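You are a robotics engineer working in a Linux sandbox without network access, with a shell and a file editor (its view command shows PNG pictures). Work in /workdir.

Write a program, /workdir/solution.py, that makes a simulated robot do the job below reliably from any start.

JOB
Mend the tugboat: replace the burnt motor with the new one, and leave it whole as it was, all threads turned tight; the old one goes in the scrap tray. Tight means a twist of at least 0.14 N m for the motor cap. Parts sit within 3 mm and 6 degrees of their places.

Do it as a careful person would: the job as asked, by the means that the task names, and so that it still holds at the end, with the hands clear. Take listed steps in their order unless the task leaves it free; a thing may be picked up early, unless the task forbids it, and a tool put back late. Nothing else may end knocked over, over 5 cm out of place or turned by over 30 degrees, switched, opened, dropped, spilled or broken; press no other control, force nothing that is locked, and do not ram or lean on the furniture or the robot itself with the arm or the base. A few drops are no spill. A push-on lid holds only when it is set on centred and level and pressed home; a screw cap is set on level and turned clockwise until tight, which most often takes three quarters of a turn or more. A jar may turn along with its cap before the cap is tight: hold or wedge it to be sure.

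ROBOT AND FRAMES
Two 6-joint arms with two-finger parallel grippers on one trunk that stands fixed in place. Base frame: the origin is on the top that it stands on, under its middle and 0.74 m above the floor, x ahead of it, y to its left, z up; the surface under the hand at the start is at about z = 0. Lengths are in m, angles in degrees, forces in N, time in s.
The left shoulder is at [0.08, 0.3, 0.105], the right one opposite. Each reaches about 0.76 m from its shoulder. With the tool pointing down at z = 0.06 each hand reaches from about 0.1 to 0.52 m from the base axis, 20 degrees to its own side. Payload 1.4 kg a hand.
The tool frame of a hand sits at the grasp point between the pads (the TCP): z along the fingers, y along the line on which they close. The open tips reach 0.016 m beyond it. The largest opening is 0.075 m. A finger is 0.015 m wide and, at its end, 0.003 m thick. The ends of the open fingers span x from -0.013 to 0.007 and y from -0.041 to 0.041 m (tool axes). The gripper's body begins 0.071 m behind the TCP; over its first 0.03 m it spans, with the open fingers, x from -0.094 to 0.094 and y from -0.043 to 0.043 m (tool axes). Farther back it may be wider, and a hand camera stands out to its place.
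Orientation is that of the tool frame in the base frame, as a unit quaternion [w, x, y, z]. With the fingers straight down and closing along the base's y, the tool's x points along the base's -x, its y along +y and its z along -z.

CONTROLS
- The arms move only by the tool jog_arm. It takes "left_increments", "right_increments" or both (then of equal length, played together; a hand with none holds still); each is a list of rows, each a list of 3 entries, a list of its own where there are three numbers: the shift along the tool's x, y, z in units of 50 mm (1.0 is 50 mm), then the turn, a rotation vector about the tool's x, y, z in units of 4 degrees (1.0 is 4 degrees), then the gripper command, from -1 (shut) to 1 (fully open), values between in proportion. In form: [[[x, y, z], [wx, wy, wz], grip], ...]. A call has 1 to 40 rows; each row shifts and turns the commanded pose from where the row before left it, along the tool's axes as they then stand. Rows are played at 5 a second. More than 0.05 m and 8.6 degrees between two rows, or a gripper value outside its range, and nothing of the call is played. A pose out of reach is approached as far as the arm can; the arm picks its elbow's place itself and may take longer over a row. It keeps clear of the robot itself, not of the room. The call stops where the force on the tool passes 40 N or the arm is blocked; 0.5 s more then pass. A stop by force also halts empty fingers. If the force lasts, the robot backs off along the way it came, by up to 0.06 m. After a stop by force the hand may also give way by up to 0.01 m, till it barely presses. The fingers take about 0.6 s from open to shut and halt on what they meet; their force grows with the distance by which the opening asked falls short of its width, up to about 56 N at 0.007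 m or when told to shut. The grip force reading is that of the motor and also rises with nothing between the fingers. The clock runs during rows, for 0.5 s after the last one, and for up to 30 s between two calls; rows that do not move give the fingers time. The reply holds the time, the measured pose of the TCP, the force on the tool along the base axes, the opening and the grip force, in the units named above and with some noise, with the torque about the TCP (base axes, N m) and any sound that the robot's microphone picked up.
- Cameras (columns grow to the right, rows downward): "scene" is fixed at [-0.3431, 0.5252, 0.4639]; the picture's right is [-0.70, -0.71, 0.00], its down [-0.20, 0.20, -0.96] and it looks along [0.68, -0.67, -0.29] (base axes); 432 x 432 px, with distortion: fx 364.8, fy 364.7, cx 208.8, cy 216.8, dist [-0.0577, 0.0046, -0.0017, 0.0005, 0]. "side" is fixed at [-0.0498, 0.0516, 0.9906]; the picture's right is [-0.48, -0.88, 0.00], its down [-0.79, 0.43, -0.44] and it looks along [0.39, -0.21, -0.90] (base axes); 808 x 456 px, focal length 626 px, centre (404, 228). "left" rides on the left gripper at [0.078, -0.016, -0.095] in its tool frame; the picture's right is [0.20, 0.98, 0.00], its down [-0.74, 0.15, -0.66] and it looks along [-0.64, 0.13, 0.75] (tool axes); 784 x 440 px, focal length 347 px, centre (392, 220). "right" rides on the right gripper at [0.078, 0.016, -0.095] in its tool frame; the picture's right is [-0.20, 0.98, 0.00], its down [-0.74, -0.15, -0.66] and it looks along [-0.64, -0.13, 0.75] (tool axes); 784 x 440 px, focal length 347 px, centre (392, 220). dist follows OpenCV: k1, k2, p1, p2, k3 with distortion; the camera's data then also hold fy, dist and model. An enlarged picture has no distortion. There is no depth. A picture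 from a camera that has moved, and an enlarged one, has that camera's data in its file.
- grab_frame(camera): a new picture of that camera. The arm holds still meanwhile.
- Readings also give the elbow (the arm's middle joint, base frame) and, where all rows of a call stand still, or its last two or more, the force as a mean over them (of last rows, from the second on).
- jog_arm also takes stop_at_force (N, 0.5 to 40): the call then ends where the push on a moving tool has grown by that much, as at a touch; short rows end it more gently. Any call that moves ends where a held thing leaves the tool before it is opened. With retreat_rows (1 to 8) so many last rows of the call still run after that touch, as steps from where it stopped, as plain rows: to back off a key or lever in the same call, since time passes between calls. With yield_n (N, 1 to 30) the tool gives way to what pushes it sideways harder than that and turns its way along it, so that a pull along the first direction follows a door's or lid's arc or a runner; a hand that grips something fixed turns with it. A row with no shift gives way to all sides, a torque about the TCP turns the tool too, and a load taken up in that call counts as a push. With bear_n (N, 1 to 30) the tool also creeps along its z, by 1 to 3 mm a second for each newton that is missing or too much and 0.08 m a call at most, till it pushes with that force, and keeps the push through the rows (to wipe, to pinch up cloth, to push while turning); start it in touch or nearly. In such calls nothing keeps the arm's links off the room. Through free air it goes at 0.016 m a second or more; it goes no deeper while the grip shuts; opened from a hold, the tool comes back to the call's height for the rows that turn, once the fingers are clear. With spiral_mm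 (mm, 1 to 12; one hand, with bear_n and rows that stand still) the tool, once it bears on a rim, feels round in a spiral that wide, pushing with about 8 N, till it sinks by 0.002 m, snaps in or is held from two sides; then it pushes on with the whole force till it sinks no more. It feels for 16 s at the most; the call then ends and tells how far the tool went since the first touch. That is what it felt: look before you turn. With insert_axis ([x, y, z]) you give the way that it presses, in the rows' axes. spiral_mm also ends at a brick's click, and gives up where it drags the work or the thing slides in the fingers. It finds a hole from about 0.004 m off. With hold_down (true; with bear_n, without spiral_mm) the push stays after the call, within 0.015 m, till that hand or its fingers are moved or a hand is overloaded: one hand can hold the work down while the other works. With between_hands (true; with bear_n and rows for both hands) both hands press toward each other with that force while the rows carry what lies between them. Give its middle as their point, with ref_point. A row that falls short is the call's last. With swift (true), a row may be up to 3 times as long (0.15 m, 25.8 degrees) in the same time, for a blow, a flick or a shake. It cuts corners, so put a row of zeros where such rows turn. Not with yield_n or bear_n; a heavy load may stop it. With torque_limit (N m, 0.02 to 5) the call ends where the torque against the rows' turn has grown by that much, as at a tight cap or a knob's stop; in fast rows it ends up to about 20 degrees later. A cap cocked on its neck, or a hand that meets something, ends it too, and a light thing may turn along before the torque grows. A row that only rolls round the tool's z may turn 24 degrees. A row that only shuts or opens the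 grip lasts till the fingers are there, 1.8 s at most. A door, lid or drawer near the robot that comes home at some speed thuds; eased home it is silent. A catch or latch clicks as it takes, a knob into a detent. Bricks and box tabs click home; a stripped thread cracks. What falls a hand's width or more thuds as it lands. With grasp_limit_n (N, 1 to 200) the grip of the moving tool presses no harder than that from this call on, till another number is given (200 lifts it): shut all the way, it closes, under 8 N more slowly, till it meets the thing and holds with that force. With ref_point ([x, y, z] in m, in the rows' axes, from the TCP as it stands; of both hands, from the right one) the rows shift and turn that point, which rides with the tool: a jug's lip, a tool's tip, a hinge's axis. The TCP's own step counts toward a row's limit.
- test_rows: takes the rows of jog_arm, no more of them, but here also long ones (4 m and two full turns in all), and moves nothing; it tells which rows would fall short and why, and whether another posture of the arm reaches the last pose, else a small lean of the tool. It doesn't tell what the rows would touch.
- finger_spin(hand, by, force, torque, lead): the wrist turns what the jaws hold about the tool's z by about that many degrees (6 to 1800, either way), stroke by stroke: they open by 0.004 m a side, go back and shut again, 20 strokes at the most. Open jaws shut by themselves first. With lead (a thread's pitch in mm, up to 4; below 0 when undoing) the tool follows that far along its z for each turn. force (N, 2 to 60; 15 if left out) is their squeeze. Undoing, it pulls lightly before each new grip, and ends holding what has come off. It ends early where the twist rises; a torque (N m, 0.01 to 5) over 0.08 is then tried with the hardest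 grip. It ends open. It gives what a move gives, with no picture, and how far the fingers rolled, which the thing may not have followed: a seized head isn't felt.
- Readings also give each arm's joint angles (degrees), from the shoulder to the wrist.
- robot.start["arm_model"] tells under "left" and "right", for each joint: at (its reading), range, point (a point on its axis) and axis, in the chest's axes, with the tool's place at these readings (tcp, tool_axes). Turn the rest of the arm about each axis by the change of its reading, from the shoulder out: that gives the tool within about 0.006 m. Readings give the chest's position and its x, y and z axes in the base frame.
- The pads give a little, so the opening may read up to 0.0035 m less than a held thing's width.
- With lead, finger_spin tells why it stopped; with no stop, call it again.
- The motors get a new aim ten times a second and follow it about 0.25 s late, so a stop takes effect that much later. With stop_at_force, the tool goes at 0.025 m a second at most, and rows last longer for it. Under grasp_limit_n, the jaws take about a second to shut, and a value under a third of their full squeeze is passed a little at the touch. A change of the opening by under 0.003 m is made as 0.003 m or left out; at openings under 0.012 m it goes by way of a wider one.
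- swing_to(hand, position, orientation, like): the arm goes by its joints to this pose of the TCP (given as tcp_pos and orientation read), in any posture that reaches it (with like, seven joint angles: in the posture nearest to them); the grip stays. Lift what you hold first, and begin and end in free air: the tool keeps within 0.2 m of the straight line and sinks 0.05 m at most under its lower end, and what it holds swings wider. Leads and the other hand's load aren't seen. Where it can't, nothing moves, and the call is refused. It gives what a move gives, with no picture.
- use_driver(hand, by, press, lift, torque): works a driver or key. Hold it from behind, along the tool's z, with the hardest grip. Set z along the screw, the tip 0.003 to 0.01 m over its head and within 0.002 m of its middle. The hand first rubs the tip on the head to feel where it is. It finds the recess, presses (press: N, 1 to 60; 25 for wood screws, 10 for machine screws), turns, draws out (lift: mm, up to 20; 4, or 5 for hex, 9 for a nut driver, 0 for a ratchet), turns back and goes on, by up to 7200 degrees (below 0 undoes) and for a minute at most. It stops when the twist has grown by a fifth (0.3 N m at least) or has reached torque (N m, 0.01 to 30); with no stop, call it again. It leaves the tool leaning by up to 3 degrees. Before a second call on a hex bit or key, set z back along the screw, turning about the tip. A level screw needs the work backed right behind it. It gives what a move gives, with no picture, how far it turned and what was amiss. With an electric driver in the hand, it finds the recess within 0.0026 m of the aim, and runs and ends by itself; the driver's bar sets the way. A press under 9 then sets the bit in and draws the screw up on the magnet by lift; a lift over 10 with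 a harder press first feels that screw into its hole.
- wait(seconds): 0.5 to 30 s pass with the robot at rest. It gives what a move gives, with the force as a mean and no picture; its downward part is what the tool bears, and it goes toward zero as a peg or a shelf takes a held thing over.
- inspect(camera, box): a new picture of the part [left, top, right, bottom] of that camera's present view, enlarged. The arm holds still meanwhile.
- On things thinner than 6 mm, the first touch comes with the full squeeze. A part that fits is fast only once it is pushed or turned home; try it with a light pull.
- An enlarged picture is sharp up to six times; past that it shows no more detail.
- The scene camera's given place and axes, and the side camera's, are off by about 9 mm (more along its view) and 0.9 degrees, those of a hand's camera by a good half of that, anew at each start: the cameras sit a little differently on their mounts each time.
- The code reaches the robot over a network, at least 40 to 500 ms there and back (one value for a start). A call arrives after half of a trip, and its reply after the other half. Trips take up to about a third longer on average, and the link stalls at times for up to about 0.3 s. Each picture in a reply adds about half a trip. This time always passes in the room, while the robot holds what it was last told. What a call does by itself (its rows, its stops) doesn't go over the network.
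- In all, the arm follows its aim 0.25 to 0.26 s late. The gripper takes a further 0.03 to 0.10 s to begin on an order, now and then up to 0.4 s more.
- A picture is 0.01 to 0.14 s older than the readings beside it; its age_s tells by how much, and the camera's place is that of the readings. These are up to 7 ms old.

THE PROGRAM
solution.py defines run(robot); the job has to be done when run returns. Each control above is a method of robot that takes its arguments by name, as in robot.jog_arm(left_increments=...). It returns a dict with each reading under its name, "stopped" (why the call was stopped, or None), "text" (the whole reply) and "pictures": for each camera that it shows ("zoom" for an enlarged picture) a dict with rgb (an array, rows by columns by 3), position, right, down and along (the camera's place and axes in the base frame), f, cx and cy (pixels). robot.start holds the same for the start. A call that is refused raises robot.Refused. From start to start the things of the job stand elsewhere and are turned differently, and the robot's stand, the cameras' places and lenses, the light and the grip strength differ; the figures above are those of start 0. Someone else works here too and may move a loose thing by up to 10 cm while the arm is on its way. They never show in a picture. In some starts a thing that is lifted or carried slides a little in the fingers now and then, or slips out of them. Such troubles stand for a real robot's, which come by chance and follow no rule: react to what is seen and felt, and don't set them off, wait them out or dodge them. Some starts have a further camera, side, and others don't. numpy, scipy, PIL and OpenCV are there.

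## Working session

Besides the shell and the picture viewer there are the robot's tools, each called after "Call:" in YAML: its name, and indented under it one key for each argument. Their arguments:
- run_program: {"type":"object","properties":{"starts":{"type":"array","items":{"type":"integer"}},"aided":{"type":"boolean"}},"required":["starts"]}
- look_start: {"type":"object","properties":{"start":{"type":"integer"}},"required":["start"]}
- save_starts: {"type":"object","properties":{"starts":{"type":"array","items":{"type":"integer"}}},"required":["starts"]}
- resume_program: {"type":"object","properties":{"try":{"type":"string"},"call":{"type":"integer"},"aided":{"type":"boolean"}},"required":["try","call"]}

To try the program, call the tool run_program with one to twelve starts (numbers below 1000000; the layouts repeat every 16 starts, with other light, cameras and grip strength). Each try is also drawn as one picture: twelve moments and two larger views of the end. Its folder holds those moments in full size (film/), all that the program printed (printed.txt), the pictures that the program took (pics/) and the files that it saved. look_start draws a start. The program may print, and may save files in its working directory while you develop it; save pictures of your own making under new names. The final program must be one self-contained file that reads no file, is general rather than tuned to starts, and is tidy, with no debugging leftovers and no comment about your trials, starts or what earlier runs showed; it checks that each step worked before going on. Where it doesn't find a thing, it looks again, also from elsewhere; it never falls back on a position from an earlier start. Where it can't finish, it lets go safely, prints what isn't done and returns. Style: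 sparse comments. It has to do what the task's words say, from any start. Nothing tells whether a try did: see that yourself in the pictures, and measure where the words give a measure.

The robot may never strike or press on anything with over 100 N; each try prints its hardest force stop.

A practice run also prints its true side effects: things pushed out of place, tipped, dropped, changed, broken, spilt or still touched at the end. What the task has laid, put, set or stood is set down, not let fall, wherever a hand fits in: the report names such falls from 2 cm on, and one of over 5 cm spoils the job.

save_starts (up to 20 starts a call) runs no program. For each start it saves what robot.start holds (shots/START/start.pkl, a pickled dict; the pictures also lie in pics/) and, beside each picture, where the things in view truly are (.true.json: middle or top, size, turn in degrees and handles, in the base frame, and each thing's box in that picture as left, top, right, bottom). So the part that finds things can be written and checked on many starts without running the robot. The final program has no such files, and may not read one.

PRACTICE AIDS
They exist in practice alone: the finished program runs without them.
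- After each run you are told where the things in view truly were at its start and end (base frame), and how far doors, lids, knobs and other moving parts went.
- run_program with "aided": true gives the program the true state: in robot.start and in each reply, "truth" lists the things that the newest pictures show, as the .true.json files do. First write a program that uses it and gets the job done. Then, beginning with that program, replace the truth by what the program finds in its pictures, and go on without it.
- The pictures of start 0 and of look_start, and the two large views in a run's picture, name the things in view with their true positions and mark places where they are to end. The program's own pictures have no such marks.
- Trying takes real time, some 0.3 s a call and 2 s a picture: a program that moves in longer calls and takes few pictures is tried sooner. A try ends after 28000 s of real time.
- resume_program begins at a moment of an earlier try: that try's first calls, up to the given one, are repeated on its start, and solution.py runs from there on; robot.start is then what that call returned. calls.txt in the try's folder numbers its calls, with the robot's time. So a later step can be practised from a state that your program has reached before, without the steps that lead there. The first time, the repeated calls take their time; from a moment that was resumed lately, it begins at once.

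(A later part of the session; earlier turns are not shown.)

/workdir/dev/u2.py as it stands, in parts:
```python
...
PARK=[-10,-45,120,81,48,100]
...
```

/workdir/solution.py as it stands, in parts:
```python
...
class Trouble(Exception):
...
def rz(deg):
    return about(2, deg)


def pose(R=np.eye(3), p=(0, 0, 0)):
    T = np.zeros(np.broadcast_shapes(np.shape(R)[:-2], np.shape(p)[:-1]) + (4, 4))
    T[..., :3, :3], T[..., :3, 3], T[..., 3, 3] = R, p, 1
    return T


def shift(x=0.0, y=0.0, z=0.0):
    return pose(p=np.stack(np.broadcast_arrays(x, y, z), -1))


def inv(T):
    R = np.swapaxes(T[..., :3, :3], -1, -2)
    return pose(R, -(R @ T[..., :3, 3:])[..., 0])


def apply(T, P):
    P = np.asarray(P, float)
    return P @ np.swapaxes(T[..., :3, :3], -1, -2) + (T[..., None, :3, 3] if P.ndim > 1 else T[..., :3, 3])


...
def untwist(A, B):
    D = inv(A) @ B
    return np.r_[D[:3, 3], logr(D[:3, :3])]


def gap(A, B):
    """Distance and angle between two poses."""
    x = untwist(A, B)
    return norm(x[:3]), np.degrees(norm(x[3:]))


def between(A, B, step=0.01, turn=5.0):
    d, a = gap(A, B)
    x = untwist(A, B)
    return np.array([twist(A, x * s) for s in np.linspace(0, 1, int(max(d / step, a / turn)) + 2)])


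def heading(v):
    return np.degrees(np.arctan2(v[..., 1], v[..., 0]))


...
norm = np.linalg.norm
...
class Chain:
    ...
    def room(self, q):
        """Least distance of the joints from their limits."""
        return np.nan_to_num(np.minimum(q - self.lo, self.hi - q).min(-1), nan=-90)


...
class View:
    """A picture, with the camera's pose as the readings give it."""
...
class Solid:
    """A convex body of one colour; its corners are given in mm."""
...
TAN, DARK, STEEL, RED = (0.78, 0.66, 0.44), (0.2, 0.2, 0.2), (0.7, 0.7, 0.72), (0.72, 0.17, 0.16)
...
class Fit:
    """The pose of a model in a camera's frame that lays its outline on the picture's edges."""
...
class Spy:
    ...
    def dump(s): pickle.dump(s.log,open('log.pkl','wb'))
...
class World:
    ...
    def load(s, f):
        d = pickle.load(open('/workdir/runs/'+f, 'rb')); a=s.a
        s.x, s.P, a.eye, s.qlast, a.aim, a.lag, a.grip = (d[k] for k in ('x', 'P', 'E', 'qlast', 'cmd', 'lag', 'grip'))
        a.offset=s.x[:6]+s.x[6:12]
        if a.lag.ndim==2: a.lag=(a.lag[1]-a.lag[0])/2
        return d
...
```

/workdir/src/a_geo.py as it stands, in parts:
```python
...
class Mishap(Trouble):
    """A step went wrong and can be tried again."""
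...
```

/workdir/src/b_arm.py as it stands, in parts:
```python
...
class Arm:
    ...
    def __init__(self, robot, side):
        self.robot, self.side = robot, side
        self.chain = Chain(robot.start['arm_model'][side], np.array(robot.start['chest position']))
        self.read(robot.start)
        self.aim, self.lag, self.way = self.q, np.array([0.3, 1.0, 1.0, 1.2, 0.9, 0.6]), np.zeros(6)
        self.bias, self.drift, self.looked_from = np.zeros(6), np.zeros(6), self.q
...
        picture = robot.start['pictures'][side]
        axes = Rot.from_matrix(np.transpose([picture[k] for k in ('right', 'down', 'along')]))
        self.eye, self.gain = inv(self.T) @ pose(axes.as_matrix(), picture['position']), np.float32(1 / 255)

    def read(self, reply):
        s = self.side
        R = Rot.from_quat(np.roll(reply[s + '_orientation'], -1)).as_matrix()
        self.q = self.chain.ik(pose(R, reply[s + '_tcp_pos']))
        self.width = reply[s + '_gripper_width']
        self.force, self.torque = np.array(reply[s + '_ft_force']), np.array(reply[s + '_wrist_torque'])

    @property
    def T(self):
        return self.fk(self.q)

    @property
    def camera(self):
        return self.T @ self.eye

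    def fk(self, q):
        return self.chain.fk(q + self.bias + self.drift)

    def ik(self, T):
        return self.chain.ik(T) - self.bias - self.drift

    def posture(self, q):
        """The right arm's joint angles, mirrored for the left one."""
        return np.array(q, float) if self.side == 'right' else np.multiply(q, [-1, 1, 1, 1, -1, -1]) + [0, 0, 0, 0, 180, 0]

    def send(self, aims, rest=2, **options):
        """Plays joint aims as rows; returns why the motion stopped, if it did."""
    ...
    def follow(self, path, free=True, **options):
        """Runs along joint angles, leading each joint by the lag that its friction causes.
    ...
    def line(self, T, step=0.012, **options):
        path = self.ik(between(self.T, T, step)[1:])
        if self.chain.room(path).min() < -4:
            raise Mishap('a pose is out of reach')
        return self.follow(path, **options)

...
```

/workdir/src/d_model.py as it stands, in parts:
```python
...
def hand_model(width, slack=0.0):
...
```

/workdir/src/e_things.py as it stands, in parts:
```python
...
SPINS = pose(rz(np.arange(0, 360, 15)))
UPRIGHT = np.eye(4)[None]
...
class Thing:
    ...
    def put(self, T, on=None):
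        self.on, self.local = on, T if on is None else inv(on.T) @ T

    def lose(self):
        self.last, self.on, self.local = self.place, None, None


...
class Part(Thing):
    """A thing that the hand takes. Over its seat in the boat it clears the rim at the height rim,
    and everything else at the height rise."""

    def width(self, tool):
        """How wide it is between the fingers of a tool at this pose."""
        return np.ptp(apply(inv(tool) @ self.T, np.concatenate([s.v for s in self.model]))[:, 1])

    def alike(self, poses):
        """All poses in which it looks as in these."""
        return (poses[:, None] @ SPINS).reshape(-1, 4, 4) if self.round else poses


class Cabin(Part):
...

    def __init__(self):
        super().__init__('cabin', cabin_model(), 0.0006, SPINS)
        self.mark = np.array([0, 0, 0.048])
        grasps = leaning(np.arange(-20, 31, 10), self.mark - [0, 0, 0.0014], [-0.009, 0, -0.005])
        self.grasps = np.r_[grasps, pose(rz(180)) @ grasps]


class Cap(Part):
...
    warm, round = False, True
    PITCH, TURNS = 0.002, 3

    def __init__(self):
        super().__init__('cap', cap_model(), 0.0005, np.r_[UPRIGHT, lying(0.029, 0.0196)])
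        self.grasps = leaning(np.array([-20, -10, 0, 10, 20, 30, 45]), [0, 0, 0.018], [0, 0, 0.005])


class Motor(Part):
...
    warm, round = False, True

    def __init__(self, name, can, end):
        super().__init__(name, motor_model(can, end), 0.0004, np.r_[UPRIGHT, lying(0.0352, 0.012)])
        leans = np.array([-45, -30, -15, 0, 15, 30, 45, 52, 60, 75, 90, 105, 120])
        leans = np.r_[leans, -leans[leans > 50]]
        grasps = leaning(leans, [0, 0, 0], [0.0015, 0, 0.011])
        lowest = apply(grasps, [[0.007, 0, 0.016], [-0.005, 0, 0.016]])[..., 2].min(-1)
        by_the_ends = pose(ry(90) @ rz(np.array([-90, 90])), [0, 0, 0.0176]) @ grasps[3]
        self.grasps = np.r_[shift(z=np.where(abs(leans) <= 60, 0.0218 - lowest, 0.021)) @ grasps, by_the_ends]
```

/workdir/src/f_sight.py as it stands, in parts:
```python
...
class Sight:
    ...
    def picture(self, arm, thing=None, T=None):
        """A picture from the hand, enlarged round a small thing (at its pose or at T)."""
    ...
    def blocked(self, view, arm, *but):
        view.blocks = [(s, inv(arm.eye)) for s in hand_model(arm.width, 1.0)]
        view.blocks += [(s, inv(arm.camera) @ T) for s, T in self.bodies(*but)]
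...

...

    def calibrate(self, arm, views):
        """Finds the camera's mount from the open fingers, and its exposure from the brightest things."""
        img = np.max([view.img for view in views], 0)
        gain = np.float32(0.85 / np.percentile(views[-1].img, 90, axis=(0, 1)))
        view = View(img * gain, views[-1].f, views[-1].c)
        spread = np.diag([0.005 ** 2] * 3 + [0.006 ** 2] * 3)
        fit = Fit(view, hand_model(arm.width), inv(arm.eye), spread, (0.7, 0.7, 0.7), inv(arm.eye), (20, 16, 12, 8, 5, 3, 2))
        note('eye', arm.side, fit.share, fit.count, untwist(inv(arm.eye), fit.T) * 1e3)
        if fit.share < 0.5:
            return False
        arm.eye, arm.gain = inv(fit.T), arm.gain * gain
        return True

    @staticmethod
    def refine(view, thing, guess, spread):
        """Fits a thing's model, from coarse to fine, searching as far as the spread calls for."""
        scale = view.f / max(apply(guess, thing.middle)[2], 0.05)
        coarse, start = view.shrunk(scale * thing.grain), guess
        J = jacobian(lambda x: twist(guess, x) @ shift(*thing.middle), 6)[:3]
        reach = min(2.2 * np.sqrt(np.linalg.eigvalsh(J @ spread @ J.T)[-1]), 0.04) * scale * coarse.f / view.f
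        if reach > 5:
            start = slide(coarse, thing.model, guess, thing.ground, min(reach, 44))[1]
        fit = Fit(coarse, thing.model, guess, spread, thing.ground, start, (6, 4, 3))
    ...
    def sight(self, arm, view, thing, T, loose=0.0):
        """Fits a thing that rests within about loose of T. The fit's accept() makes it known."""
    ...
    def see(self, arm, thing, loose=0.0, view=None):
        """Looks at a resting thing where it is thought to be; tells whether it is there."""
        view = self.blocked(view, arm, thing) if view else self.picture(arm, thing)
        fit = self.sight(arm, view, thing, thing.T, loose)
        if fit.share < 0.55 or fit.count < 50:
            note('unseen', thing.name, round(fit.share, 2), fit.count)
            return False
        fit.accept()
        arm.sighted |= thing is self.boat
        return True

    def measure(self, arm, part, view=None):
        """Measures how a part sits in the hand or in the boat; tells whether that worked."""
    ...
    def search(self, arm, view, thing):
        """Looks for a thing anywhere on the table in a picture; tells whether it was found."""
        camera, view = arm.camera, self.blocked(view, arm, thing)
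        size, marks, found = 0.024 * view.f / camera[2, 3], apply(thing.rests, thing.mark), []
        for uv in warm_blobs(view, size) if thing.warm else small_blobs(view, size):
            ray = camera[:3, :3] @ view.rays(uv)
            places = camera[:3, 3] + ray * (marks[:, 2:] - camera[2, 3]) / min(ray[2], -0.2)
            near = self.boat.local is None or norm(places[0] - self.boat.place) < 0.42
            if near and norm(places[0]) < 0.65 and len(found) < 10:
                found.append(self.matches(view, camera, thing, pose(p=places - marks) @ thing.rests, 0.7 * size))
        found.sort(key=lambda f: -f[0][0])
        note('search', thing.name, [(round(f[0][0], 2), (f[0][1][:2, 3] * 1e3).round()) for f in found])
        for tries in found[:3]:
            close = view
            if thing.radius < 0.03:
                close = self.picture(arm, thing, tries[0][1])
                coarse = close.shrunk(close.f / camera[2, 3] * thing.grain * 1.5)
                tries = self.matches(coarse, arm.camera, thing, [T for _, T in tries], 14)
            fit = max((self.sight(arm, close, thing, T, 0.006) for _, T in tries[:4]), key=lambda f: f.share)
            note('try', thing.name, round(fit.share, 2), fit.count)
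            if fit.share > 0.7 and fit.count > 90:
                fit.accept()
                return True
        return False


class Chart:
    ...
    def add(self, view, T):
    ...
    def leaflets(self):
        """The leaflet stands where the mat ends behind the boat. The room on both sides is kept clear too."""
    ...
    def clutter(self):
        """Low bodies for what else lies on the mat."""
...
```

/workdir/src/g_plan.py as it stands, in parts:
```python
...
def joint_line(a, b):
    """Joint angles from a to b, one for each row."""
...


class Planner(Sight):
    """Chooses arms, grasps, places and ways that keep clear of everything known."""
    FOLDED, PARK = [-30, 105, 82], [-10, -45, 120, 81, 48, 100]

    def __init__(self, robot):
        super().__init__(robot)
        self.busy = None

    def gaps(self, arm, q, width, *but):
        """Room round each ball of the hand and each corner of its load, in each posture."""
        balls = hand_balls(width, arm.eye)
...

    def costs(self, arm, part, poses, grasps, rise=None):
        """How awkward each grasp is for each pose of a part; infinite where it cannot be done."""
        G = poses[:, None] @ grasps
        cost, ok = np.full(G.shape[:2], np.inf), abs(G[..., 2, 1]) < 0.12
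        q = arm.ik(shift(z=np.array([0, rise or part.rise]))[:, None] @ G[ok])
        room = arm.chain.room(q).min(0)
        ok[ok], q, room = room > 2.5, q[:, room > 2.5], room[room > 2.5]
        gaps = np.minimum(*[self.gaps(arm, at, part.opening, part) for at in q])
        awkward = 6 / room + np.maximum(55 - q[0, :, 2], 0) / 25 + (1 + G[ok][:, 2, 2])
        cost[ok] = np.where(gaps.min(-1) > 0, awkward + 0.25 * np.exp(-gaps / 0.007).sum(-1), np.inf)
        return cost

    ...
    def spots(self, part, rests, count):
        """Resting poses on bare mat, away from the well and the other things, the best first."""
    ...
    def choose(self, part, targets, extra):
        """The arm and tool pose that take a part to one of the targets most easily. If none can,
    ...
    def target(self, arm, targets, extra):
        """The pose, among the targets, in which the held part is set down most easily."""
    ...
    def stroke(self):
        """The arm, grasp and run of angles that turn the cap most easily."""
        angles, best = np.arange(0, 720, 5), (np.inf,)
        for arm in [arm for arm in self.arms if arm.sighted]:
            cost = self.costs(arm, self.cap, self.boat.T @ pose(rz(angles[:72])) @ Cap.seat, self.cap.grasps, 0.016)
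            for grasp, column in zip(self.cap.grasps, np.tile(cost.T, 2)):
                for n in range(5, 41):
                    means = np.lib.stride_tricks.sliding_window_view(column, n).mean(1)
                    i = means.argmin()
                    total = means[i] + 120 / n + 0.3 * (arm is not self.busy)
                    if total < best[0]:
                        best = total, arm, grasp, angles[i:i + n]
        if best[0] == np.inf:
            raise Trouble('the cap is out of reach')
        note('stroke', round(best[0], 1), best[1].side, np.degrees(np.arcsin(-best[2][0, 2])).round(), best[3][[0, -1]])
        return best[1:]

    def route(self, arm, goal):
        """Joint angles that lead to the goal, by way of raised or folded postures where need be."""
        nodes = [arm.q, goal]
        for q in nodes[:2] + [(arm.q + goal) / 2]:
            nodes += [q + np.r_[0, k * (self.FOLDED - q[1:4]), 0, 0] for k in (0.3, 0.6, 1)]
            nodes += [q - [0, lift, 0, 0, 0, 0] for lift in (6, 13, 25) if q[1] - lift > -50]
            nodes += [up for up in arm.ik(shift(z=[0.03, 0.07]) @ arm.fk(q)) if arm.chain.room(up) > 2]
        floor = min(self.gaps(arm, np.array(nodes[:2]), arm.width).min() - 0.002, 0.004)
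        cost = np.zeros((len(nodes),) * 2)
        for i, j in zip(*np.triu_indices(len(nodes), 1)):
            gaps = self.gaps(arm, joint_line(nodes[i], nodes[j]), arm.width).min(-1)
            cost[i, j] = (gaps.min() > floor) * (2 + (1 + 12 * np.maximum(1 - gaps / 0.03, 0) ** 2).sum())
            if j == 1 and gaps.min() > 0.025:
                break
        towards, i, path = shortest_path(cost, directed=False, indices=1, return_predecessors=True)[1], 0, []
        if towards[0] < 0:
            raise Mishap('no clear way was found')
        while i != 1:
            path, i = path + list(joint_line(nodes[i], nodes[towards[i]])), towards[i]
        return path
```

```bash
cd /workdir; python3 - <<'E'
s=open('src/g_plan.py').read()
s=s.replace("FOLDED, PARK = [-30, 105, 82], [-10, -45, 120, 81, 48, 100]","""PARK = np.array([0, -30, 105, 82, 90, 0])
    LOOKOUTS = [[-32, 111, 81, 48, 100], [-20, 104, 81, 46, 106], [5, 85, 75, 46, 106]]""")
s=s.replace("(self.FOLDED - q[1:4])","(self.PARK - q)[1:4]")
s=s.replace("def costs(self, arm, part, poses, grasps, rise=None):","def costs(self, arm, part, poses, grasps):").replace("[0, rise or part.rise]","[0, part.rise]").replace("self.cap.grasps, 0.016)","self.cap.grasps)")
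s=s.replace("        self.busy = None\n","        self.busy, self.dice = None, np.random.default_rng(0)\n")
i=s.index("    def route(")
s=s[:i]+'''    def lookout(self, arm, place):
        """The high posture that shows a place best, if any does."""
        q = np.array([arm.posture([swivel, *rest]) for swivel in range(-30, 55, 6) for rest in self.LOOKOUTS])
        P = apply(inv(arm.fk(q) @ arm.eye), place)
        off = norm(P[:, :2] / P[:, 2:] - [0, -0.3], axis=1) + (self.gaps(arm, q, arm.width).min(-1) < 0.025)
        return q[off.argmin()] if off.min() < 0.25 else None

    def route(self, arm, goal, strays=0):
        """Joint angles that lead to the goal, by way of raised or folded postures where need be."""
        nodes = [arm.q, goal]
        for q in nodes[:2] + [(arm.q + goal) / 2]:
            near = [q + np.r_[0, k * (self.PARK - q)[1:4], 0, 0] for k in (0.3, 0.6, 1)]
            near += [q - [0, lift, 0, 0, 0, 0] for lift in (6, 13, 25) if q[1] - lift > -50]
            near += [*arm.ik(shift(z=[0.03, 0.07]) @ arm.fk(q))]
            near += [*self.dice.normal(q - [0, 8, 0, 0, 0, 0], [10, 10, 10, 20, 20, 25], (strays, 6))]
            nodes += [at for at in near if arm.chain.room(at) > 2 and self.gaps(arm, at[None], arm.width).min() > 0.008]
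        floor = min(self.gaps(arm, np.array(nodes[:2]), arm.width).min() - 0.002, 0.004)
        cost = np.zeros((len(nodes),) * 2)
        for i, j in zip(*np.triu_indices(len(nodes), 1)):
            gaps = self.gaps(arm, joint_line(nodes[i], nodes[j]), arm.width).min(-1)
            cost[i, j] = (gaps.min() > floor) * (2 + (1 + 12 * np.maximum(1 - gaps / 0.03, 0) ** 2).sum())
            if j == 1 and gaps.min() > 0.025:
                break
        towards, i, path = shortest_path(cost, directed=False, indices=1, return_predecessors=True)[1], 0, []
        if towards[0] < 0 and strays:
            raise Mishap('no clear way was found')
        if towards[0] < 0:
            return self.route(arm, goal, 12)
        while i != 1:
            path, i = path + list(joint_line(nodes[i], nodes[towards[i]])), towards[i]
        return path
'''
open('src/g_plan.py','w').write(s)

s=open('src/e_things.py').read()
s=s.replace('''    """A thing that the hand takes. Over its seat in the boat it clears the rim at the height rim,
    and everything else at the height rise."""''','''    """A thing that the hand takes. Over its seat in the boat it has entered below the height sunk,
    it clears the rim at the height rim, and everything else at the height rise."""''')
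s=s.replace("opening, force, seat, rim, rise = 0.075, 35, shift(z=0.044), 0.004, 0.053","opening, force, seat, sunk, rim, rise = 0.075, 35, shift(z=0.044), 0.0024, 0.004, 0.053")
s=s.replace("opening, force, seat, rim, rise = 0.06, 25, shift(z=0.056), 0.0087, 0.034","opening, force, seat, sunk, rim, rise = 0.06, 25, shift(z=0.056), 0.0075, 0.0087, 0.034")
s=s.replace("opening, force, seat, rim, rise = 0.042, 25, shift(z=0.0454), 0.0123, 0.033","opening, force, seat, sunk, rim, rise = 0.042, 25, shift(z=0.0454), 0.006, 0.0123, 0.033")
s=s.replace("    PITCH, TURNS = 0.002, 3\n","    PITCH, THREAD = 0.002, 0.006\n")
s=s.replace("""    def alike(self, poses):""","""    @property
    def height(self):
        \"\"\"How far it stands above its seat.\"\"\"
        return self.T[2, 3] - self.seat[2, 3]

    def alike(self, poses):""")
open('src/e_things.py','w').write(s)

s=open('src/b_arm.py').read()
s=s.replace("self.grip, self.load, self.heard, self.sighted = 1.0, None, '', False","self.grip, self.load, self.heard, self.sighted, self.glimpses = 1.0, None, '', False, []")
open('src/b_arm.py','w').write(s)

s=open('src/f_sight.py').read()
i=s.index("    def calibrate("); j=s.index("    @staticmethod\n    def refine")
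s=s[:i]+'''    def calibrate(self, arm, view):
        """Finds the camera's mount from the open fingers, and its exposure from the brightest things."""
        arm.glimpses.append(view.img)
        gain = np.float32(0.85 / np.percentile(view.img, 90, axis=(0, 1)))
        fingers = View(np.max(arm.glimpses, 0) * gain, view.f, view.c)
        spread = np.diag([0.005 ** 2] * 3 + [0.006 ** 2] * 3)
        fit = Fit(fingers, hand_model(arm.width), inv(arm.eye), spread, STEEL, inv(arm.eye), (20, 16, 12, 8, 5, 3, 2))
        note('eye', arm.side, round(fit.share, 2), fit.count, untwist(inv(arm.eye), fit.T) * 1e3)
        if fit.share > 0.5:
            arm.eye, arm.gain, arm.glimpses = inv(fit.T), arm.gain * gain, []
        return View(view.img * gain, view.f, view.c)

'''+s[j:]
s=s.replace("""        if fit.share < 0.55 or fit.count < 50:
""","""        if fit.share < 0.55 or fit.count < (40 if arm.sighted else 150):
""")
s=s.replace("self.sight(arm, close, thing, T, 0.006) for","self.sight(arm, close, thing, T, 0.02) for").replace("fit.share > 0.7 and fit.count > 90","fit.share > 0.7 and fit.count > (150 if thing is self.boat else 45)")
s=s.replace("camera, view = arm.camera, self.blocked(view, arm, thing)","camera, view = arm.camera, self.blocked(view, arm, thing, self.tray if thing is self.old else None)")
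open('src/f_sight.py','w').write(s)
E
cat > src/h_job.py <<'E'


# Moving and finding

class Worker(Planner):
    """Moves the arms, finds things, and takes and sets down parts."""

    def go(self, arm, goal):
        if self.busy not in (None, arm):
            self.go(self.busy, self.busy.posture(self.PARK))
        self.busy = arm
        if arm.chain.room(goal) < 0:
            raise Mishap('a pose is out of reach')
        if arm.follow(self.route(arm, goal)):
            raise Mishap('the arm was stopped on its way')

    def scan(self, arm, q):
        """Looks from a high posture for the boat, the free mat and whatever is missing."""
        self.go(arm, q)
        view = self.picture(arm)
        if arm.glimpses:
            view = self.calibrate(arm, view)
        if arm.glimpses:
            return
        if self.boat.local is None:
            if not self.search(arm, view, self.boat):
                return
            self.boat.model = self.boat.hull
            for part in (self.old, self.cap, self.cabin):
                part.put(self.boat.T @ part.seat, self.boat)
        if self.see(arm, self.boat, view=view) and not arm.load:
            self.fixtures = []
            self.chart.add(self.blocked(view, arm), inv(arm.camera) @ self.boat.T)
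            self.fixtures = self.chart.leaflets()
        for thing in self.things:
            if thing.local is None and arm.sighted:
                self.search(arm, view, thing)

    def survey(self):
        for arm in self.arms:
            arm.glimpses.append(self.picture(arm).img)
            arm.follow(joint_line(arm.q, arm.posture(self.PARK)))
            arm.glimpses.append(self.picture(arm).img)
        for lookouts in (((6, 1), (-18, 0)), ((28, 1), (10, 2))):
            for arm in self.arms:
                for swivel, k in lookouts:
                    self.scan(arm, arm.posture([swivel, *self.LOOKOUTS[k]]))
            if self.boat.local is not None:
                break
        else:
            raise Trouble('the boat was not found')
        for arm in self.arms:
            q = self.lookout(arm, self.boat.place)
            if not arm.sighted and q is not None:
                self.scan(arm, q)
        self.find(self.tray)
        self.find(self.new)
        self.fixtures = self.chart.leaflets() + self.chart.clutter()

    def find(self, thing):
        """Looks for a missing thing where it last was, then all round the boat."""
        round_boat = [(0, -0.12, 0), (0.18, -0.05, 0), (-0.18, -0.05, 0), (0, 0.05, 0), (0.15, -0.22, 0), (-0.15, -0.22, 0)]
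        places = ([] if thing.last is None else [thing.last * [1, 1, 0]]) + list(apply(self.boat.T, round_boat))
        arms = [self.busy] if self.busy.load else [arm for arm in self.arms if arm.sighted]
        for place in places:
            for arm in sorted(arms, key=lambda arm: arm is not self.busy):
                q = None if thing.local is not None else self.lookout(arm, place)
                if q is not None:
                    self.scan(arm, q)
        if thing.local is None:
            raise Trouble(f'the {thing.name} was not found')

    def watch(self, arm, thing, loose=0.003):
        """Looks at a thing from close by, and stops the step if it is not where it was."""
        if thing.on is not None:
            view = self.picture(arm, self.boat)
            if not self.see(arm, self.boat, view=view):
                raise Mishap('the boat could not be made out')
            return self.measure(arm, thing)
        before = thing.T
        if not self.see(arm, thing, loose):
            thing.lose()
        if thing.local is None or np.greater(gap(before, thing.T), (0.015, 12)).any():
            raise Mishap(f'the {thing.name} is not where it was')
        return True

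    def steer(self, arm, thing, tool, tolerance):
        """Brings the tool to the pose tool(), which each look at the thing corrects."""
        for _ in range(4):
            arm.line(tool())
            self.watch(arm, thing)
            point = thing.middle if thing is arm.load else None
            miss = (tool() @ inv(arm.T) - np.eye(4)) @ np.r_[thing.place, 1]
            note('steer', thing.name, miss[:3] * 1e3, round(gap(arm.T, tool())[1], 1))
            if norm(miss[:3] * [1, 1, 0.5]) < tolerance and gap(arm.T, tool())[1] < 1000 * tolerance + 0.5:
                break

    def reach(self, arm, part, grasp):
        """Brings the open fingers down round a part."""
        def tool(height):
            return lambda: shift(z=height) @ self.upright(part) @ grasp

        arm.fingers(part.opening)
        self.go(arm, arm.ik(tool(part.rise)()))
        self.watch(arm, part, 0.012)
        if gap(arm.T, tool(part.rise)())[0] > 0.003:
            self.steer(arm, part, tool(part.rise), 0.003)
        self.steer(arm, part, tool(0.012), 0.003)
        self.steer(arm, part, tool(0), 0.0012)

    def upright(self, part):
        """A part's pose; in the boat, without the little lean that measuring it leaves."""
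        if part.on is not self.boat:
            return part.T
        return self.boat.T @ pose(rz(heading(part.local[:3, 0])), part.local[:3, 3])

    def clasp(self, arm, part):
        arm.fingers(0, part.force)
        note('clasp', part.name, arm.width, round(part.width(arm.T), 4))
        if not -0.006 < arm.width - part.width(arm.T) < 0.002:
            self.let_go(arm, part)
            raise Mishap(f'the fingers missed the {part.name}')

    def lift(self, arm, part, grasp):
        above = shift(z=part.rise) @ self.upright(part) @ grasp
        arm.load, part.on, part.local = part, arm, inv(grasp)
        arm.line(above, 0.006, free=False)
        if abs(arm.T[2, 3] - above[2, 3]) > 0.015:
            self.let_go(arm, part, self.boat)
            raise Mishap(f'the {part.name} did not come up')
        self.measure(arm, part)

    def let_go(self, arm, part, on=None):
        if arm.load:
            arm.load = None
            part.put(part.T, on)
        arm.fingers(part.opening)
        self.raise_hand(arm, part.rise)

    @staticmethod
    def raise_hand(arm, height):
        path = arm.ik(between(arm.T, shift(z=height) @ arm.T, 0.008)[1:])
        arm.follow(path[np.cumprod(arm.chain.room(path) > -3) > 0])

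    def set_down(self, arm, T, tray=None):
        """Lowers the held part until it bears on the table or the tray, and checks that it stays."""
        part = arm.load
        self.go(arm, arm.ik(shift(z=part.rise) @ T @ inv(part.local)))
        if tray:
            within = inv(tray.T) @ T
            self.watch(arm, tray, 0.012)
            T = tray.T @ within
        else:
            self.see(arm, self.boat)
        self.measure(arm, part)
        arm.line(shift(z=0.007) @ T @ inv(part.local))
        arm.line(shift(z=-0.009) @ T @ inv(part.local), 0.004, free=False, stop_at_force=4)
        note('set', part.name, untwist(T, part.T) * 1e3, arm.force)
        T = pose(T[:3, :3], [*part.T[:2, 3], T[2, 3]])
        self.let_go(arm, part)
        part.put(T)
        self.watch(arm, part, 0.005)


# The job

class Job(Worker):
    SEARCH = [(0, 0)] * 2 + [(r * np.cos(a), r * np.sin(a)) for r in (0.0008, 0.0016) for a in np.arange(5) * 0.8 * np.pi]

    def insert(self, arm, T):
        """Lowers the held part into its seat, a little off to each side in turn if it catches on the rim."""
        part, seat = arm.load, inv(self.boat.T) @ T

        def tool(height, offset=(0, 0)):
            return lambda: self.boat.T @ shift(*offset, height) @ seat @ inv(part.local)

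        self.go(arm, arm.ik(tool(part.rise)()))
        self.watch(arm, part)
        self.steer(arm, part, tool(part.rise - 0.004), 0.0015)
        for offset in self.SEARCH:
            self.steer(arm, part, tool(part.rim + 0.002, offset), 0.0005)
            arm.line(tool(-0.006, offset)(), 0.003, free=False, stop_at_force=5)
            self.watch(arm, part)
            note('insert', part.name, offset, untwist(self.boat.T @ seat, part.T) * 1e3, arm.force)
            if part.height < part.sunk:
                break
        else:
            raise Mishap(f'the {part.name} would not go in')
        if part is self.cabin:
            self.snap(arm)
        self.let_go(arm, part, self.boat)
        self.watch(arm, part)
        note('seated', part.name, untwist(seat, part.local) * 1e3)
        if part.height > part.sunk:
            raise Mishap(f'the {part.name} is not in its seat')

    def snap(self, arm):
        """Presses the cabin home."""
        free, rest = arm.T, arm.force[2]
        for step in [0.008] + [0.004] * 12:
            stopped = arm.send([arm.chain.ik(shift(z=-step) @ arm.chain.fk(arm.aim))])
            note('press', arm.force, arm.torque, arm.heard, untwist(free, arm.T) * 1e3)
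            if 'snap' in arm.heard or stopped or arm.force[2] - rest > 28:
                break
        arm.line(shift(z=0.008) @ free, free=False)
        note('pull', arm.force, untwist(free, arm.T) * 1e3)
        if arm.T[2, 3] - free[2, 3] > 0.004:
            raise Mishap('the cabin did not snap home')
        arm.line(arm.T, free=False)

    def holds(self, where, part):
        """Whether a part is in the boat, in the tray, or (for None) on the table."""
        if where is self.tray:
            return part.on is None and (abs(apply(inv(where.T), part.place)[:2]) < [0.046, 0.036]).all()
        return part.on is where and (where is None or part.height < part.sunk)

    def targets(self, part, where):
        if where is None:
            return self.spots(part, UPRIGHT if part.round else SPINS, 10)
        self.find(where)
        return (where.T @ (part.seat if where is self.boat else shift(z=0.004)))[None], np.zeros(1)

    def carry(self, part, where):
        """Takes a part one leg of the way to where it belongs."""
        arm = part.on
        final = targets, extra = self.targets(part, where)
        if arm not in self.arms:
            arm, tool, targets, extra = self.choose(part, *final)
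            grasp = inv(part.T) @ tool
            self.reach(arm, part, grasp)
            self.clasp(arm, part)
            self.lift(arm, part, grasp)
        T = self.target(arm, targets, extra)
        if T is None:
            targets, extra = self.spots(part, part.rests, 10)
            T = self.target(arm, targets, extra)
        if T is None:
            raise Trouble(f'no place was found for the {part.name}')
        if targets is final[0] and where is self.boat:
            self.insert(arm, T)
        else:
            self.set_down(arm, T, where if targets is final[0] else None)

    def bring(self, part, where):
        for _ in range(8):
            try:
                self.find(part)
                if self.holds(where, part):
                    return
                self.carry(part, where)
            except Mishap as mishap:
                print(f'Trying again: {mishap}.')
                self.raise_hand(self.busy, 0.03)
        raise Trouble(f'the {part.name} could not be moved')

    def turn(self, sense):
        """Turns the cap stroke by stroke: off (1) until it can be lifted, or on (-1) until it stops
        and the fingers slide round it, which takes well over the twist that is asked."""
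        cap, (arm, grasp, angles) = self.cap, self.stroke()
        angles = angles[::sense]
        climb = (angles - angles[0]) / 360 * cap.PITCH

        def tool(angle, height):
            return self.boat.T @ pose(rz(angle), shift(z=height)[..., :3, 3]) @ cap.seat @ grasp

        cap.local = pose(rz(angles[0]), cap.local[:3, 3])
        self.reach(arm, cap, grasp)
        for _ in range(int(1.6 * cap.THREAD / abs(climb[-1])) + 2):
            height = np.clip(cap.height, 0, cap.THREAD)
            self.clasp(arm, cap)
            arm.follow(arm.ik(tool(angles, height + climb + 0.002 * sense)), free=False, rest=0)
            twist_felt, end = arm.torque[2], np.clip(height + climb[-1], 0, cap.THREAD)
            note('stroked', sense, round(cap.height * 1e3, 1), arm.torque, arm.force, arm.heard, arm.aim - arm.q)
            if sense > 0 and end > cap.THREAD - 0.0015:
                arm.line(tool(angles[-1], end + 0.011), 0.004, free=False)
                rose = arm.T[2, 3] - tool(angles[-1], end)[2, 3]
                note('pulled', rose * 1e3, arm.force)
                if rose > 0.005:
                    cap.local = pose(rz(angles[-1])) @ cap.seat @ shift(z=end)
                    return self.lift(arm, cap, grasp)
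            arm.line(tool(angles[-1], end), free=False)
            if sense < 0 and height < 0.0008 and twist_felt > 0.3:
                return self.let_go(arm, cap)
            arm.fingers(cap.opening)
            arm.follow(arm.ik(tool(angles[::-2], end)))
            cap.local = pose(rz(angles[0])) @ cap.seat @ shift(z=end)
            self.steer(arm, cap, lambda: tool(angles[0], np.clip(cap.height, 0, cap.THREAD)), 0.0012)
        self.let_go(arm, cap)
        raise Mishap('the cap did not come off' if sense > 0 else 'the cap did not get tight')

    def screw(self, sense):
        for _ in range(3):
            try:
                return self.turn(sense)
            except Mishap as mishap:
                print(f'Trying again: {mishap}.')
                if self.cap.on is not self.boat:
                    return
                self.let_go(self.busy, self.cap)
        raise Trouble('the cap could not be turned')

    def leave(self):
        """Sets down what is still held and takes the hands away."""
        arm = self.busy
        if arm and arm.load:
            T = self.target(arm, *self.spots(arm.load, arm.load.rests, 10))
            if T is not None:
                self.set_down(arm, T)
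        if arm:
            self.go(arm, arm.posture(self.PARK))

    def steps(self):
        return [('find the boat, the tray and the new motor', self.survey),
                ('take the cabin off', lambda: self.bring(self.cabin, None)),
                ('unscrew the cap', lambda: self.screw(1)),
                ('set the cap aside', lambda: self.bring(self.cap, None)),
                ('put the burnt motor in the tray', lambda: self.bring(self.old, self.tray)),
                ('put the new motor in', lambda: self.bring(self.new, self.boat)),
                ('set the cap on', lambda: self.bring(self.cap, self.boat)),
                ('turn the cap tight', lambda: self.screw(-1)),
                ('put the cabin back', lambda: self.bring(self.cabin, self.boat))]


def run(robot):
    job = Job(robot)
    left = job.steps()
    try:
        while left:
            note('STEP', left[0][0])
            left[0][1]()
            left.pop(0)
        print('The tugboat is mended.')
    except (Trouble, robot.Refused) as trouble:
        print(f'Stopped: {trouble}. Not done: ' + '; '.join(name for name, _ in left) + '.')
    try:
        job.leave()
    except (Trouble, robot.Refused) as trouble:
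        print(f'The hands could not be taken away: {trouble}.')
E
cat > dev/x_lib.py <<'E'


import pickle, time, builtins, traceback, warnings, copy
np.set_printoptions(precision=2,suppress=True,linewidth=220,legacy='1.25')
_f=open('out.txt','w'); _G=None
def note(*a,keep=None):
    if keep is None: builtins.print(f'[{_G.n}]' if _G else '',*a,file=_f,flush=True)
    if a and a[0]=='STEP': _G.save(a[1])
def print(*a):
    builtins.print(*a); note('PRINT',*a)
class Spy:
    def __init__(s, robot):
        s.robot=robot; s.start=dict(robot.start); s.Refused=robot.Refused; s.log=[]; s.n=0; s.job=None; s.t0=time.time()
    def state(s):
        j=s.job; ix=lambda o: None if o is None else (j.things+j.arms).index(o)
        return dict(arms=[{k:(ix(v) if k=='load' else copy.copy(v)) for k,v in a.__dict__.items() if k not in('robot','chain','glimpses')} for a in j.arms],
            things=[(ix(t.on),t.local,t.last) for t in j.things],doubt=j.doubt.copy(),busy=ix(j.busy),fixtures=[(f.v,T) for f,T in j.fixtures])
    def save(s,name):
        pickle.dump(dict(s.state(),seen=s.job.chart.seen,bare=s.job.chart.bare,step=name,model=s.start['arm_model']),open(f'state{s.n}.pkl','wb'))
        note('real',round(time.time()-s.t0),'cpu',round(time.process_time()))
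    def __getattr__(s,name):
        def call(**kw):
            t=time.time(); r=getattr(s.robot,name)(**kw); s.n+=1
            d={k:v for k,v in r.items() if k!='pictures'}
            d['pictures']={c:{k:v for k,v in p.items() if k!='rgb'} for c,p in (r.get('pictures') or {}).items()}
            s.log.append(dict(n=s.n,name=name,kw=kw,r=d,real=time.time()-t,state=s.state() if d['pictures'] and s.job else None))
            if 'left_tcp_pos' in r:
                extra=[l for l in r['text'].split('\n') if not l.startswith(('left_','right_','chest','time','right joints','left joints'))]
                if r['stopped'] or 'heard' in r['text'] or 'short' in r['text']: note('  robot:',' | '.join(extra)[:300])
            return r
        return call
def restore(j,d):
    every=j.things+j.arms; at=lambda i: None if i is None else every[i]
    for a,x in zip(j.arms,d['arms']): a.__dict__.update(x); a.load=at(x['load'])
    for t,(on,local,last) in zip(j.things,d['things']): t.on,t.local,t.last=at(on),local,last
    j.doubt,j.busy,j.fixtures=d['doubt'],at(d['busy']),[(Solid(v*1000),T) for v,T in d['fixtures']]
    if j.boat.local is not None: j.boat.model=j.boat.hull
    if 'seen' in d: j.chart.seen,j.chart.bare=d['seen'],d['bare']
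_run,_Job=run,Job
class Job(_Job):
    def __init__(s,g):
        d=pickle.load(open('/workdir/runs/'+RESUME,'rb')) if RESUME else None
        if d: g.start['arm_model']=d['model']; g.start['pictures']=pickle.load(open('/workdir/shots/1/start.pkl','rb'))['pictures']
        super().__init__(g); g.job=s; s.first=None
        if d: restore(s,d); s.first=d['step']
    def steps(s):
        L=super().steps(); names=[n for n,_ in L]
        return L[names.index(s.first) if s.first else 0:LAST]
def run(robot):
    global _G
    g=_G=Spy(robot)
    try: _run(g)
    except Exception: print(traceback.format_exc())
    g.save('end'); pickle.dump(g.log,open('log.pkl','wb'))
E
cat > dev/mk.sh <<'E'
#!/bin/bash
# usage: mk.sh [last step count] [resume state file]
cd /workdir; { cat src/[a-y]_*.py dev/x_lib.py; echo "LAST=${1:-9}"; echo "RESUME='${2:-}'"; } > solution.py; python3 -m py_compile solution.py
E
sed -i 's/^PARK=.*/PARK=Planner.PARK/' dev/u2.py; chmod +x dev/mk.sh; python3 dev/u2.py 4 11 3 | grep -E "stroke|TROU"; FLIP=-90 python3 dev/u2.py 7 | grep -E "TROU"; dev/mk.sh 1
```

```text
stroke 4.9 left -20.0 [335 480]
stroke 4.6 right -20.0 [ 55 210]
stroke 3.9 left -10.0 [320 515]
```

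Call:
run_program:
  starts: [0,2,4,7]

```text
start 0: the program ran to its end; ended at 106 s after 36 calls; force stops 0; side effects: none; picture: runs/030_start0/film.png
truly, at the start (base frame, m): new motor middle [0.337, 0.005, 0.012], turned -49.0 degrees; boat cabin middle [0.297, -0.16, 0.08], turned -90.0 degrees; scrap tray top [0.227, -0.345, 0.004], turned -90.0 degrees; push pin middle [0.357, 0.285, 0.017], turned -90.0 degrees; push pin middle [0.357, 0.231, 0.017], turned -90.0 degrees; drive link middle [0.324, 0.286, 0.017], turned -90.0 degrees; link stand middle [0.337, 0.258, 0.009], turned -90.0 degrees; drive link middle [0.324, 0.232, 0.017], turned -90.0 degrees; leaflet middle [0.507, -0.14, 0.133], turned -86.0 degrees; leaflet middle [0.531, 0.43, 0.133], turned -90.0 degrees; drive motor middle [0.244, 0.29, 0.008], turned -84.0 degrees; drive motor middle [0.244, 0.23, 0.008], turned -94.0 degrees; scrap tray middle [0.227, -0.345, 0.011], turned -90.0 degrees; drive cover middle [0.167, 0.28, 0.006], turned -94.0 degrees; drive cover middle [0.167, 0.19, 0.006], turned -87.0 degrees; motor stand middle [0.177, 0.0, 0.006], turned -90.0 degrees
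truly, at the end (base frame, m): new motor middle [0.337, 0.005, 0.012], turned -49.0 degrees; boat cabin middle [0.297, -0.16, 0.08], turned -90.0 degrees; scrap tray top [0.227, -0.345, 0.004], turned -90.0 degrees; drive motor middle [0.244, 0.29, 0.008], turned -84.0 degrees; drive cover middle [0.167, 0.28, 0.006], turned -94.0 degrees; scrap tray middle [0.227, -0.345, 0.011], turned -90.0 degrees; drive motor middle [0.244, 0.23, 0.008], turned -94.0 degrees; drive link middle [0.324, 0.286, 0.017], turned -90.0 degrees; drive link middle [0.324, 0.232, 0.017], turned -90.0 degrees; drive cover middle [0.167, 0.19, 0.006], turned -87.0 degrees; push pin middle [0.357, 0.285, 0.017], turned -90.0 degrees; link stand middle [0.337, 0.258, 0.009], turned -90.0 degrees; push pin middle [0.357, 0.231, 0.017], turned -90.0 degrees; leaflet middle [0.507, -0.14, 0.133], turned -86.0 degrees; leaflet middle [0.531, 0.43, 0.133], turned -90.0 degrees; motor stand middle [0.177, 0.0, 0.006], turned -90.0 degrees
Stopped: the tray was not found. Not done: find the boat, the tray and the new motor.

start 2: the program ran to its end; ended at 42 s after 17 calls; force stops 0; side effects: none; picture: runs/030_start2/film.png
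truly, at the start (base frame, m): new motor middle [0.073, 0.104, 0.018], turned 86.0 degrees; boat cabin middle [0.217, 0.132, 0.08], turned -45.0 degrees; scrap tray top [0.298, -0.048, 0.004], turned -45.0 degrees; leaflet middle [0.394, 0.236, 0.133], turned -57.0 degrees; scrap tray middle [0.298, -0.048, 0.011], turned -45.0 degrees; motor stand middle [0.019, 0.161, 0.006], turned -45.0 degrees
truly, at the end (base frame, m): new motor middle [0.073, 0.104, 0.018], turned 86.0 degrees; boat cabin middle [0.217, 0.132, 0.08], turned -45.0 degrees; scrap tray top [0.298, -0.048, 0.004], turned -45.0 degrees; leaflet middle [0.394, 0.236, 0.133], turned -57.0 degrees; motor stand middle [0.019, 0.161, 0.006], turned -45.0 degrees; scrap tray middle [0.298, -0.048, 0.011], turned -45.0 degrees; drive link middle [-0.041, 0.428, 0.017], turned -45.0 degrees; link stand middle [-0.05, 0.456, 0.009], turned -45.0 degrees; drive motor middle [-0.096, 0.371, 0.008], turned -49.0 degrees; drive link middle [-0.079, 0.467, 0.017], turned -45.0 degrees; drive cover middle [-0.123, 0.287, 0.006], turned -42.0 degrees; drive motor middle [-0.138, 0.413, 0.008], turned -39.0 degrees
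The tugboat is mended.

start 4: the program ran to its end; ended at 55 s after 23 calls; force stops 0; side effects: none; picture: runs/030_start4/film.png
truly, at the start (base frame, m): new motor middle [0.169, 0.207, 0.018], turned 82.0 degrees; boat cabin middle [0.397, -0.01, 0.08], turned -90.0 degrees; scrap tray top [0.327, -0.195, 0.004], turned -90.0 degrees; drive link middle [0.424, 0.382, 0.017], turned -90.0 degrees; push pin middle [0.457, 0.381, 0.017], turned -90.0 degrees; drive motor middle [0.344, 0.38, 0.008], turned -94.0 degrees; link stand middle [0.437, 0.408, 0.009], turned -90.0 degrees; scrap tray middle [0.327, -0.195, 0.011], turned -90.0 degrees; drive cover middle [0.267, 0.34, 0.006], turned -87.0 degrees; drive link middle [0.424, 0.436, 0.017], turned -90.0 degrees; push pin middle [0.457, 0.435, 0.017], turned -90.0 degrees; drive motor middle [0.344, 0.44, 0.008], turned -84.0 degrees; motor stand middle [0.277, 0.15, 0.006], turned -90.0 degrees; drive cover middle [0.267, 0.43, 0.006], turned -94.0 degrees; leaflet middle [0.611, 0.058, 0.133], turned -88.0 degrees; leaflet middle [0.631, 0.58, 0.133], turned -90.0 degrees
truly, at the end (base frame, m): new motor middle [0.169, 0.207, 0.018], turned 82.0 degrees; boat cabin middle [0.397, -0.01, 0.08], turned -90.0 degrees; scrap tray top [0.327, -0.195, 0.004], turned -90.0 degrees; drive cover middle [0.267, 0.34, 0.006], turned -87.0 degrees; drive cover middle [0.267, 0.43, 0.006], turned -94.0 degrees; scrap tray middle [0.327, -0.195, 0.011], turned -90.0 degrees; drive motor middle [0.344, 0.38, 0.008], turned -94.0 degrees; motor stand middle [0.277, 0.15, 0.006], turned -90.0 degrees; drive motor middle [0.344, 0.44, 0.008], turned -84.0 degrees; drive link middle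 [0.424, 0.382, 0.017], turned -90.0 degrees; drive link middle [0.424, 0.436, 0.017], turned -90.0 degrees; push pin middle [0.457, 0.381, 0.017], turned -90.0 degrees; link stand middle [0.437, 0.408, 0.009], turned -90.0 degrees; push pin middle [0.457, 0.435, 0.017], turned -90.0 degrees
The tugboat is mended.

start 7: the program ran to its end; ended at 49 s after 17 calls; force stops 0; side effects: none; picture: runs/030_start7/film.png
truly, at the start (base frame, m): new motor middle [0.391, 0.028, 0.012], turned 91.0 degrees; boat cabin middle [0.297, 0.04, 0.08], turned -90.0 degrees; scrap tray top [0.227, -0.145, 0.004], turned -90.0 degrees; push pin middle [0.357, 0.431, 0.017], turned -90.0 degrees; drive link middle [0.324, 0.432, 0.017], turned -90.0 degrees; link stand middle [0.337, 0.458, 0.009], turned -90.0 degrees; push pin middle [0.357, 0.485, 0.017], turned -90.0 degrees; drive link middle [0.324, 0.486, 0.017], turned -90.0 degrees; drive motor middle [0.244, 0.43, 0.008], turned -94.0 degrees; scrap tray middle [0.227, -0.145, 0.011], turned -90.0 degrees; leaflet middle [0.508, 0.057, 0.133], turned -94.0 degrees; motor stand middle [0.177, 0.2, 0.006], turned -90.0 degrees; drive motor middle [0.244, 0.49, 0.008], turned -84.0 degrees; drive cover middle [0.167, 0.39, 0.006], turned -87.0 degrees; drive cover middle [0.167, 0.48, 0.006], turned -94.0 degrees; leaflet middle [0.531, 0.63, 0.133], turned -90.0 degrees
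truly, at the end (base frame, m): new motor middle [0.391, 0.028, 0.012], turned 91.0 degrees; boat cabin middle [0.297, 0.04, 0.08], turned -90.0 degrees; scrap tray top [0.227, -0.145, 0.004], turned -90.0 degrees; drive cover middle [0.167, 0.39, 0.006], turned -87.0 degrees; motor stand middle [0.177, 0.2, 0.006], turned -90.0 degrees; drive motor middle [0.244, 0.43, 0.008], turned -94.0 degrees; drive link middle [0.324, 0.432, 0.017], turned -90.0 degrees; scrap tray middle [0.227, -0.145, 0.011], turned -90.0 degrees; push pin middle [0.357, 0.431, 0.017], turned -90.0 degrees; drive cover middle [0.167, 0.48, 0.006], turned -94.0 degrees; drive motor middle [0.244, 0.49, 0.008], turned -84.0 degrees; link stand middle [0.337, 0.458, 0.009], turned -90.0 degrees; drive link middle [0.324, 0.486, 0.017], turned -90.0 degrees; push pin middle [0.357, 0.485, 0.017], turned -90.0 degrees; leaflet middle [0.508, 0.057, 0.133], turned -94.0 degrees
The tugboat is mended.
```

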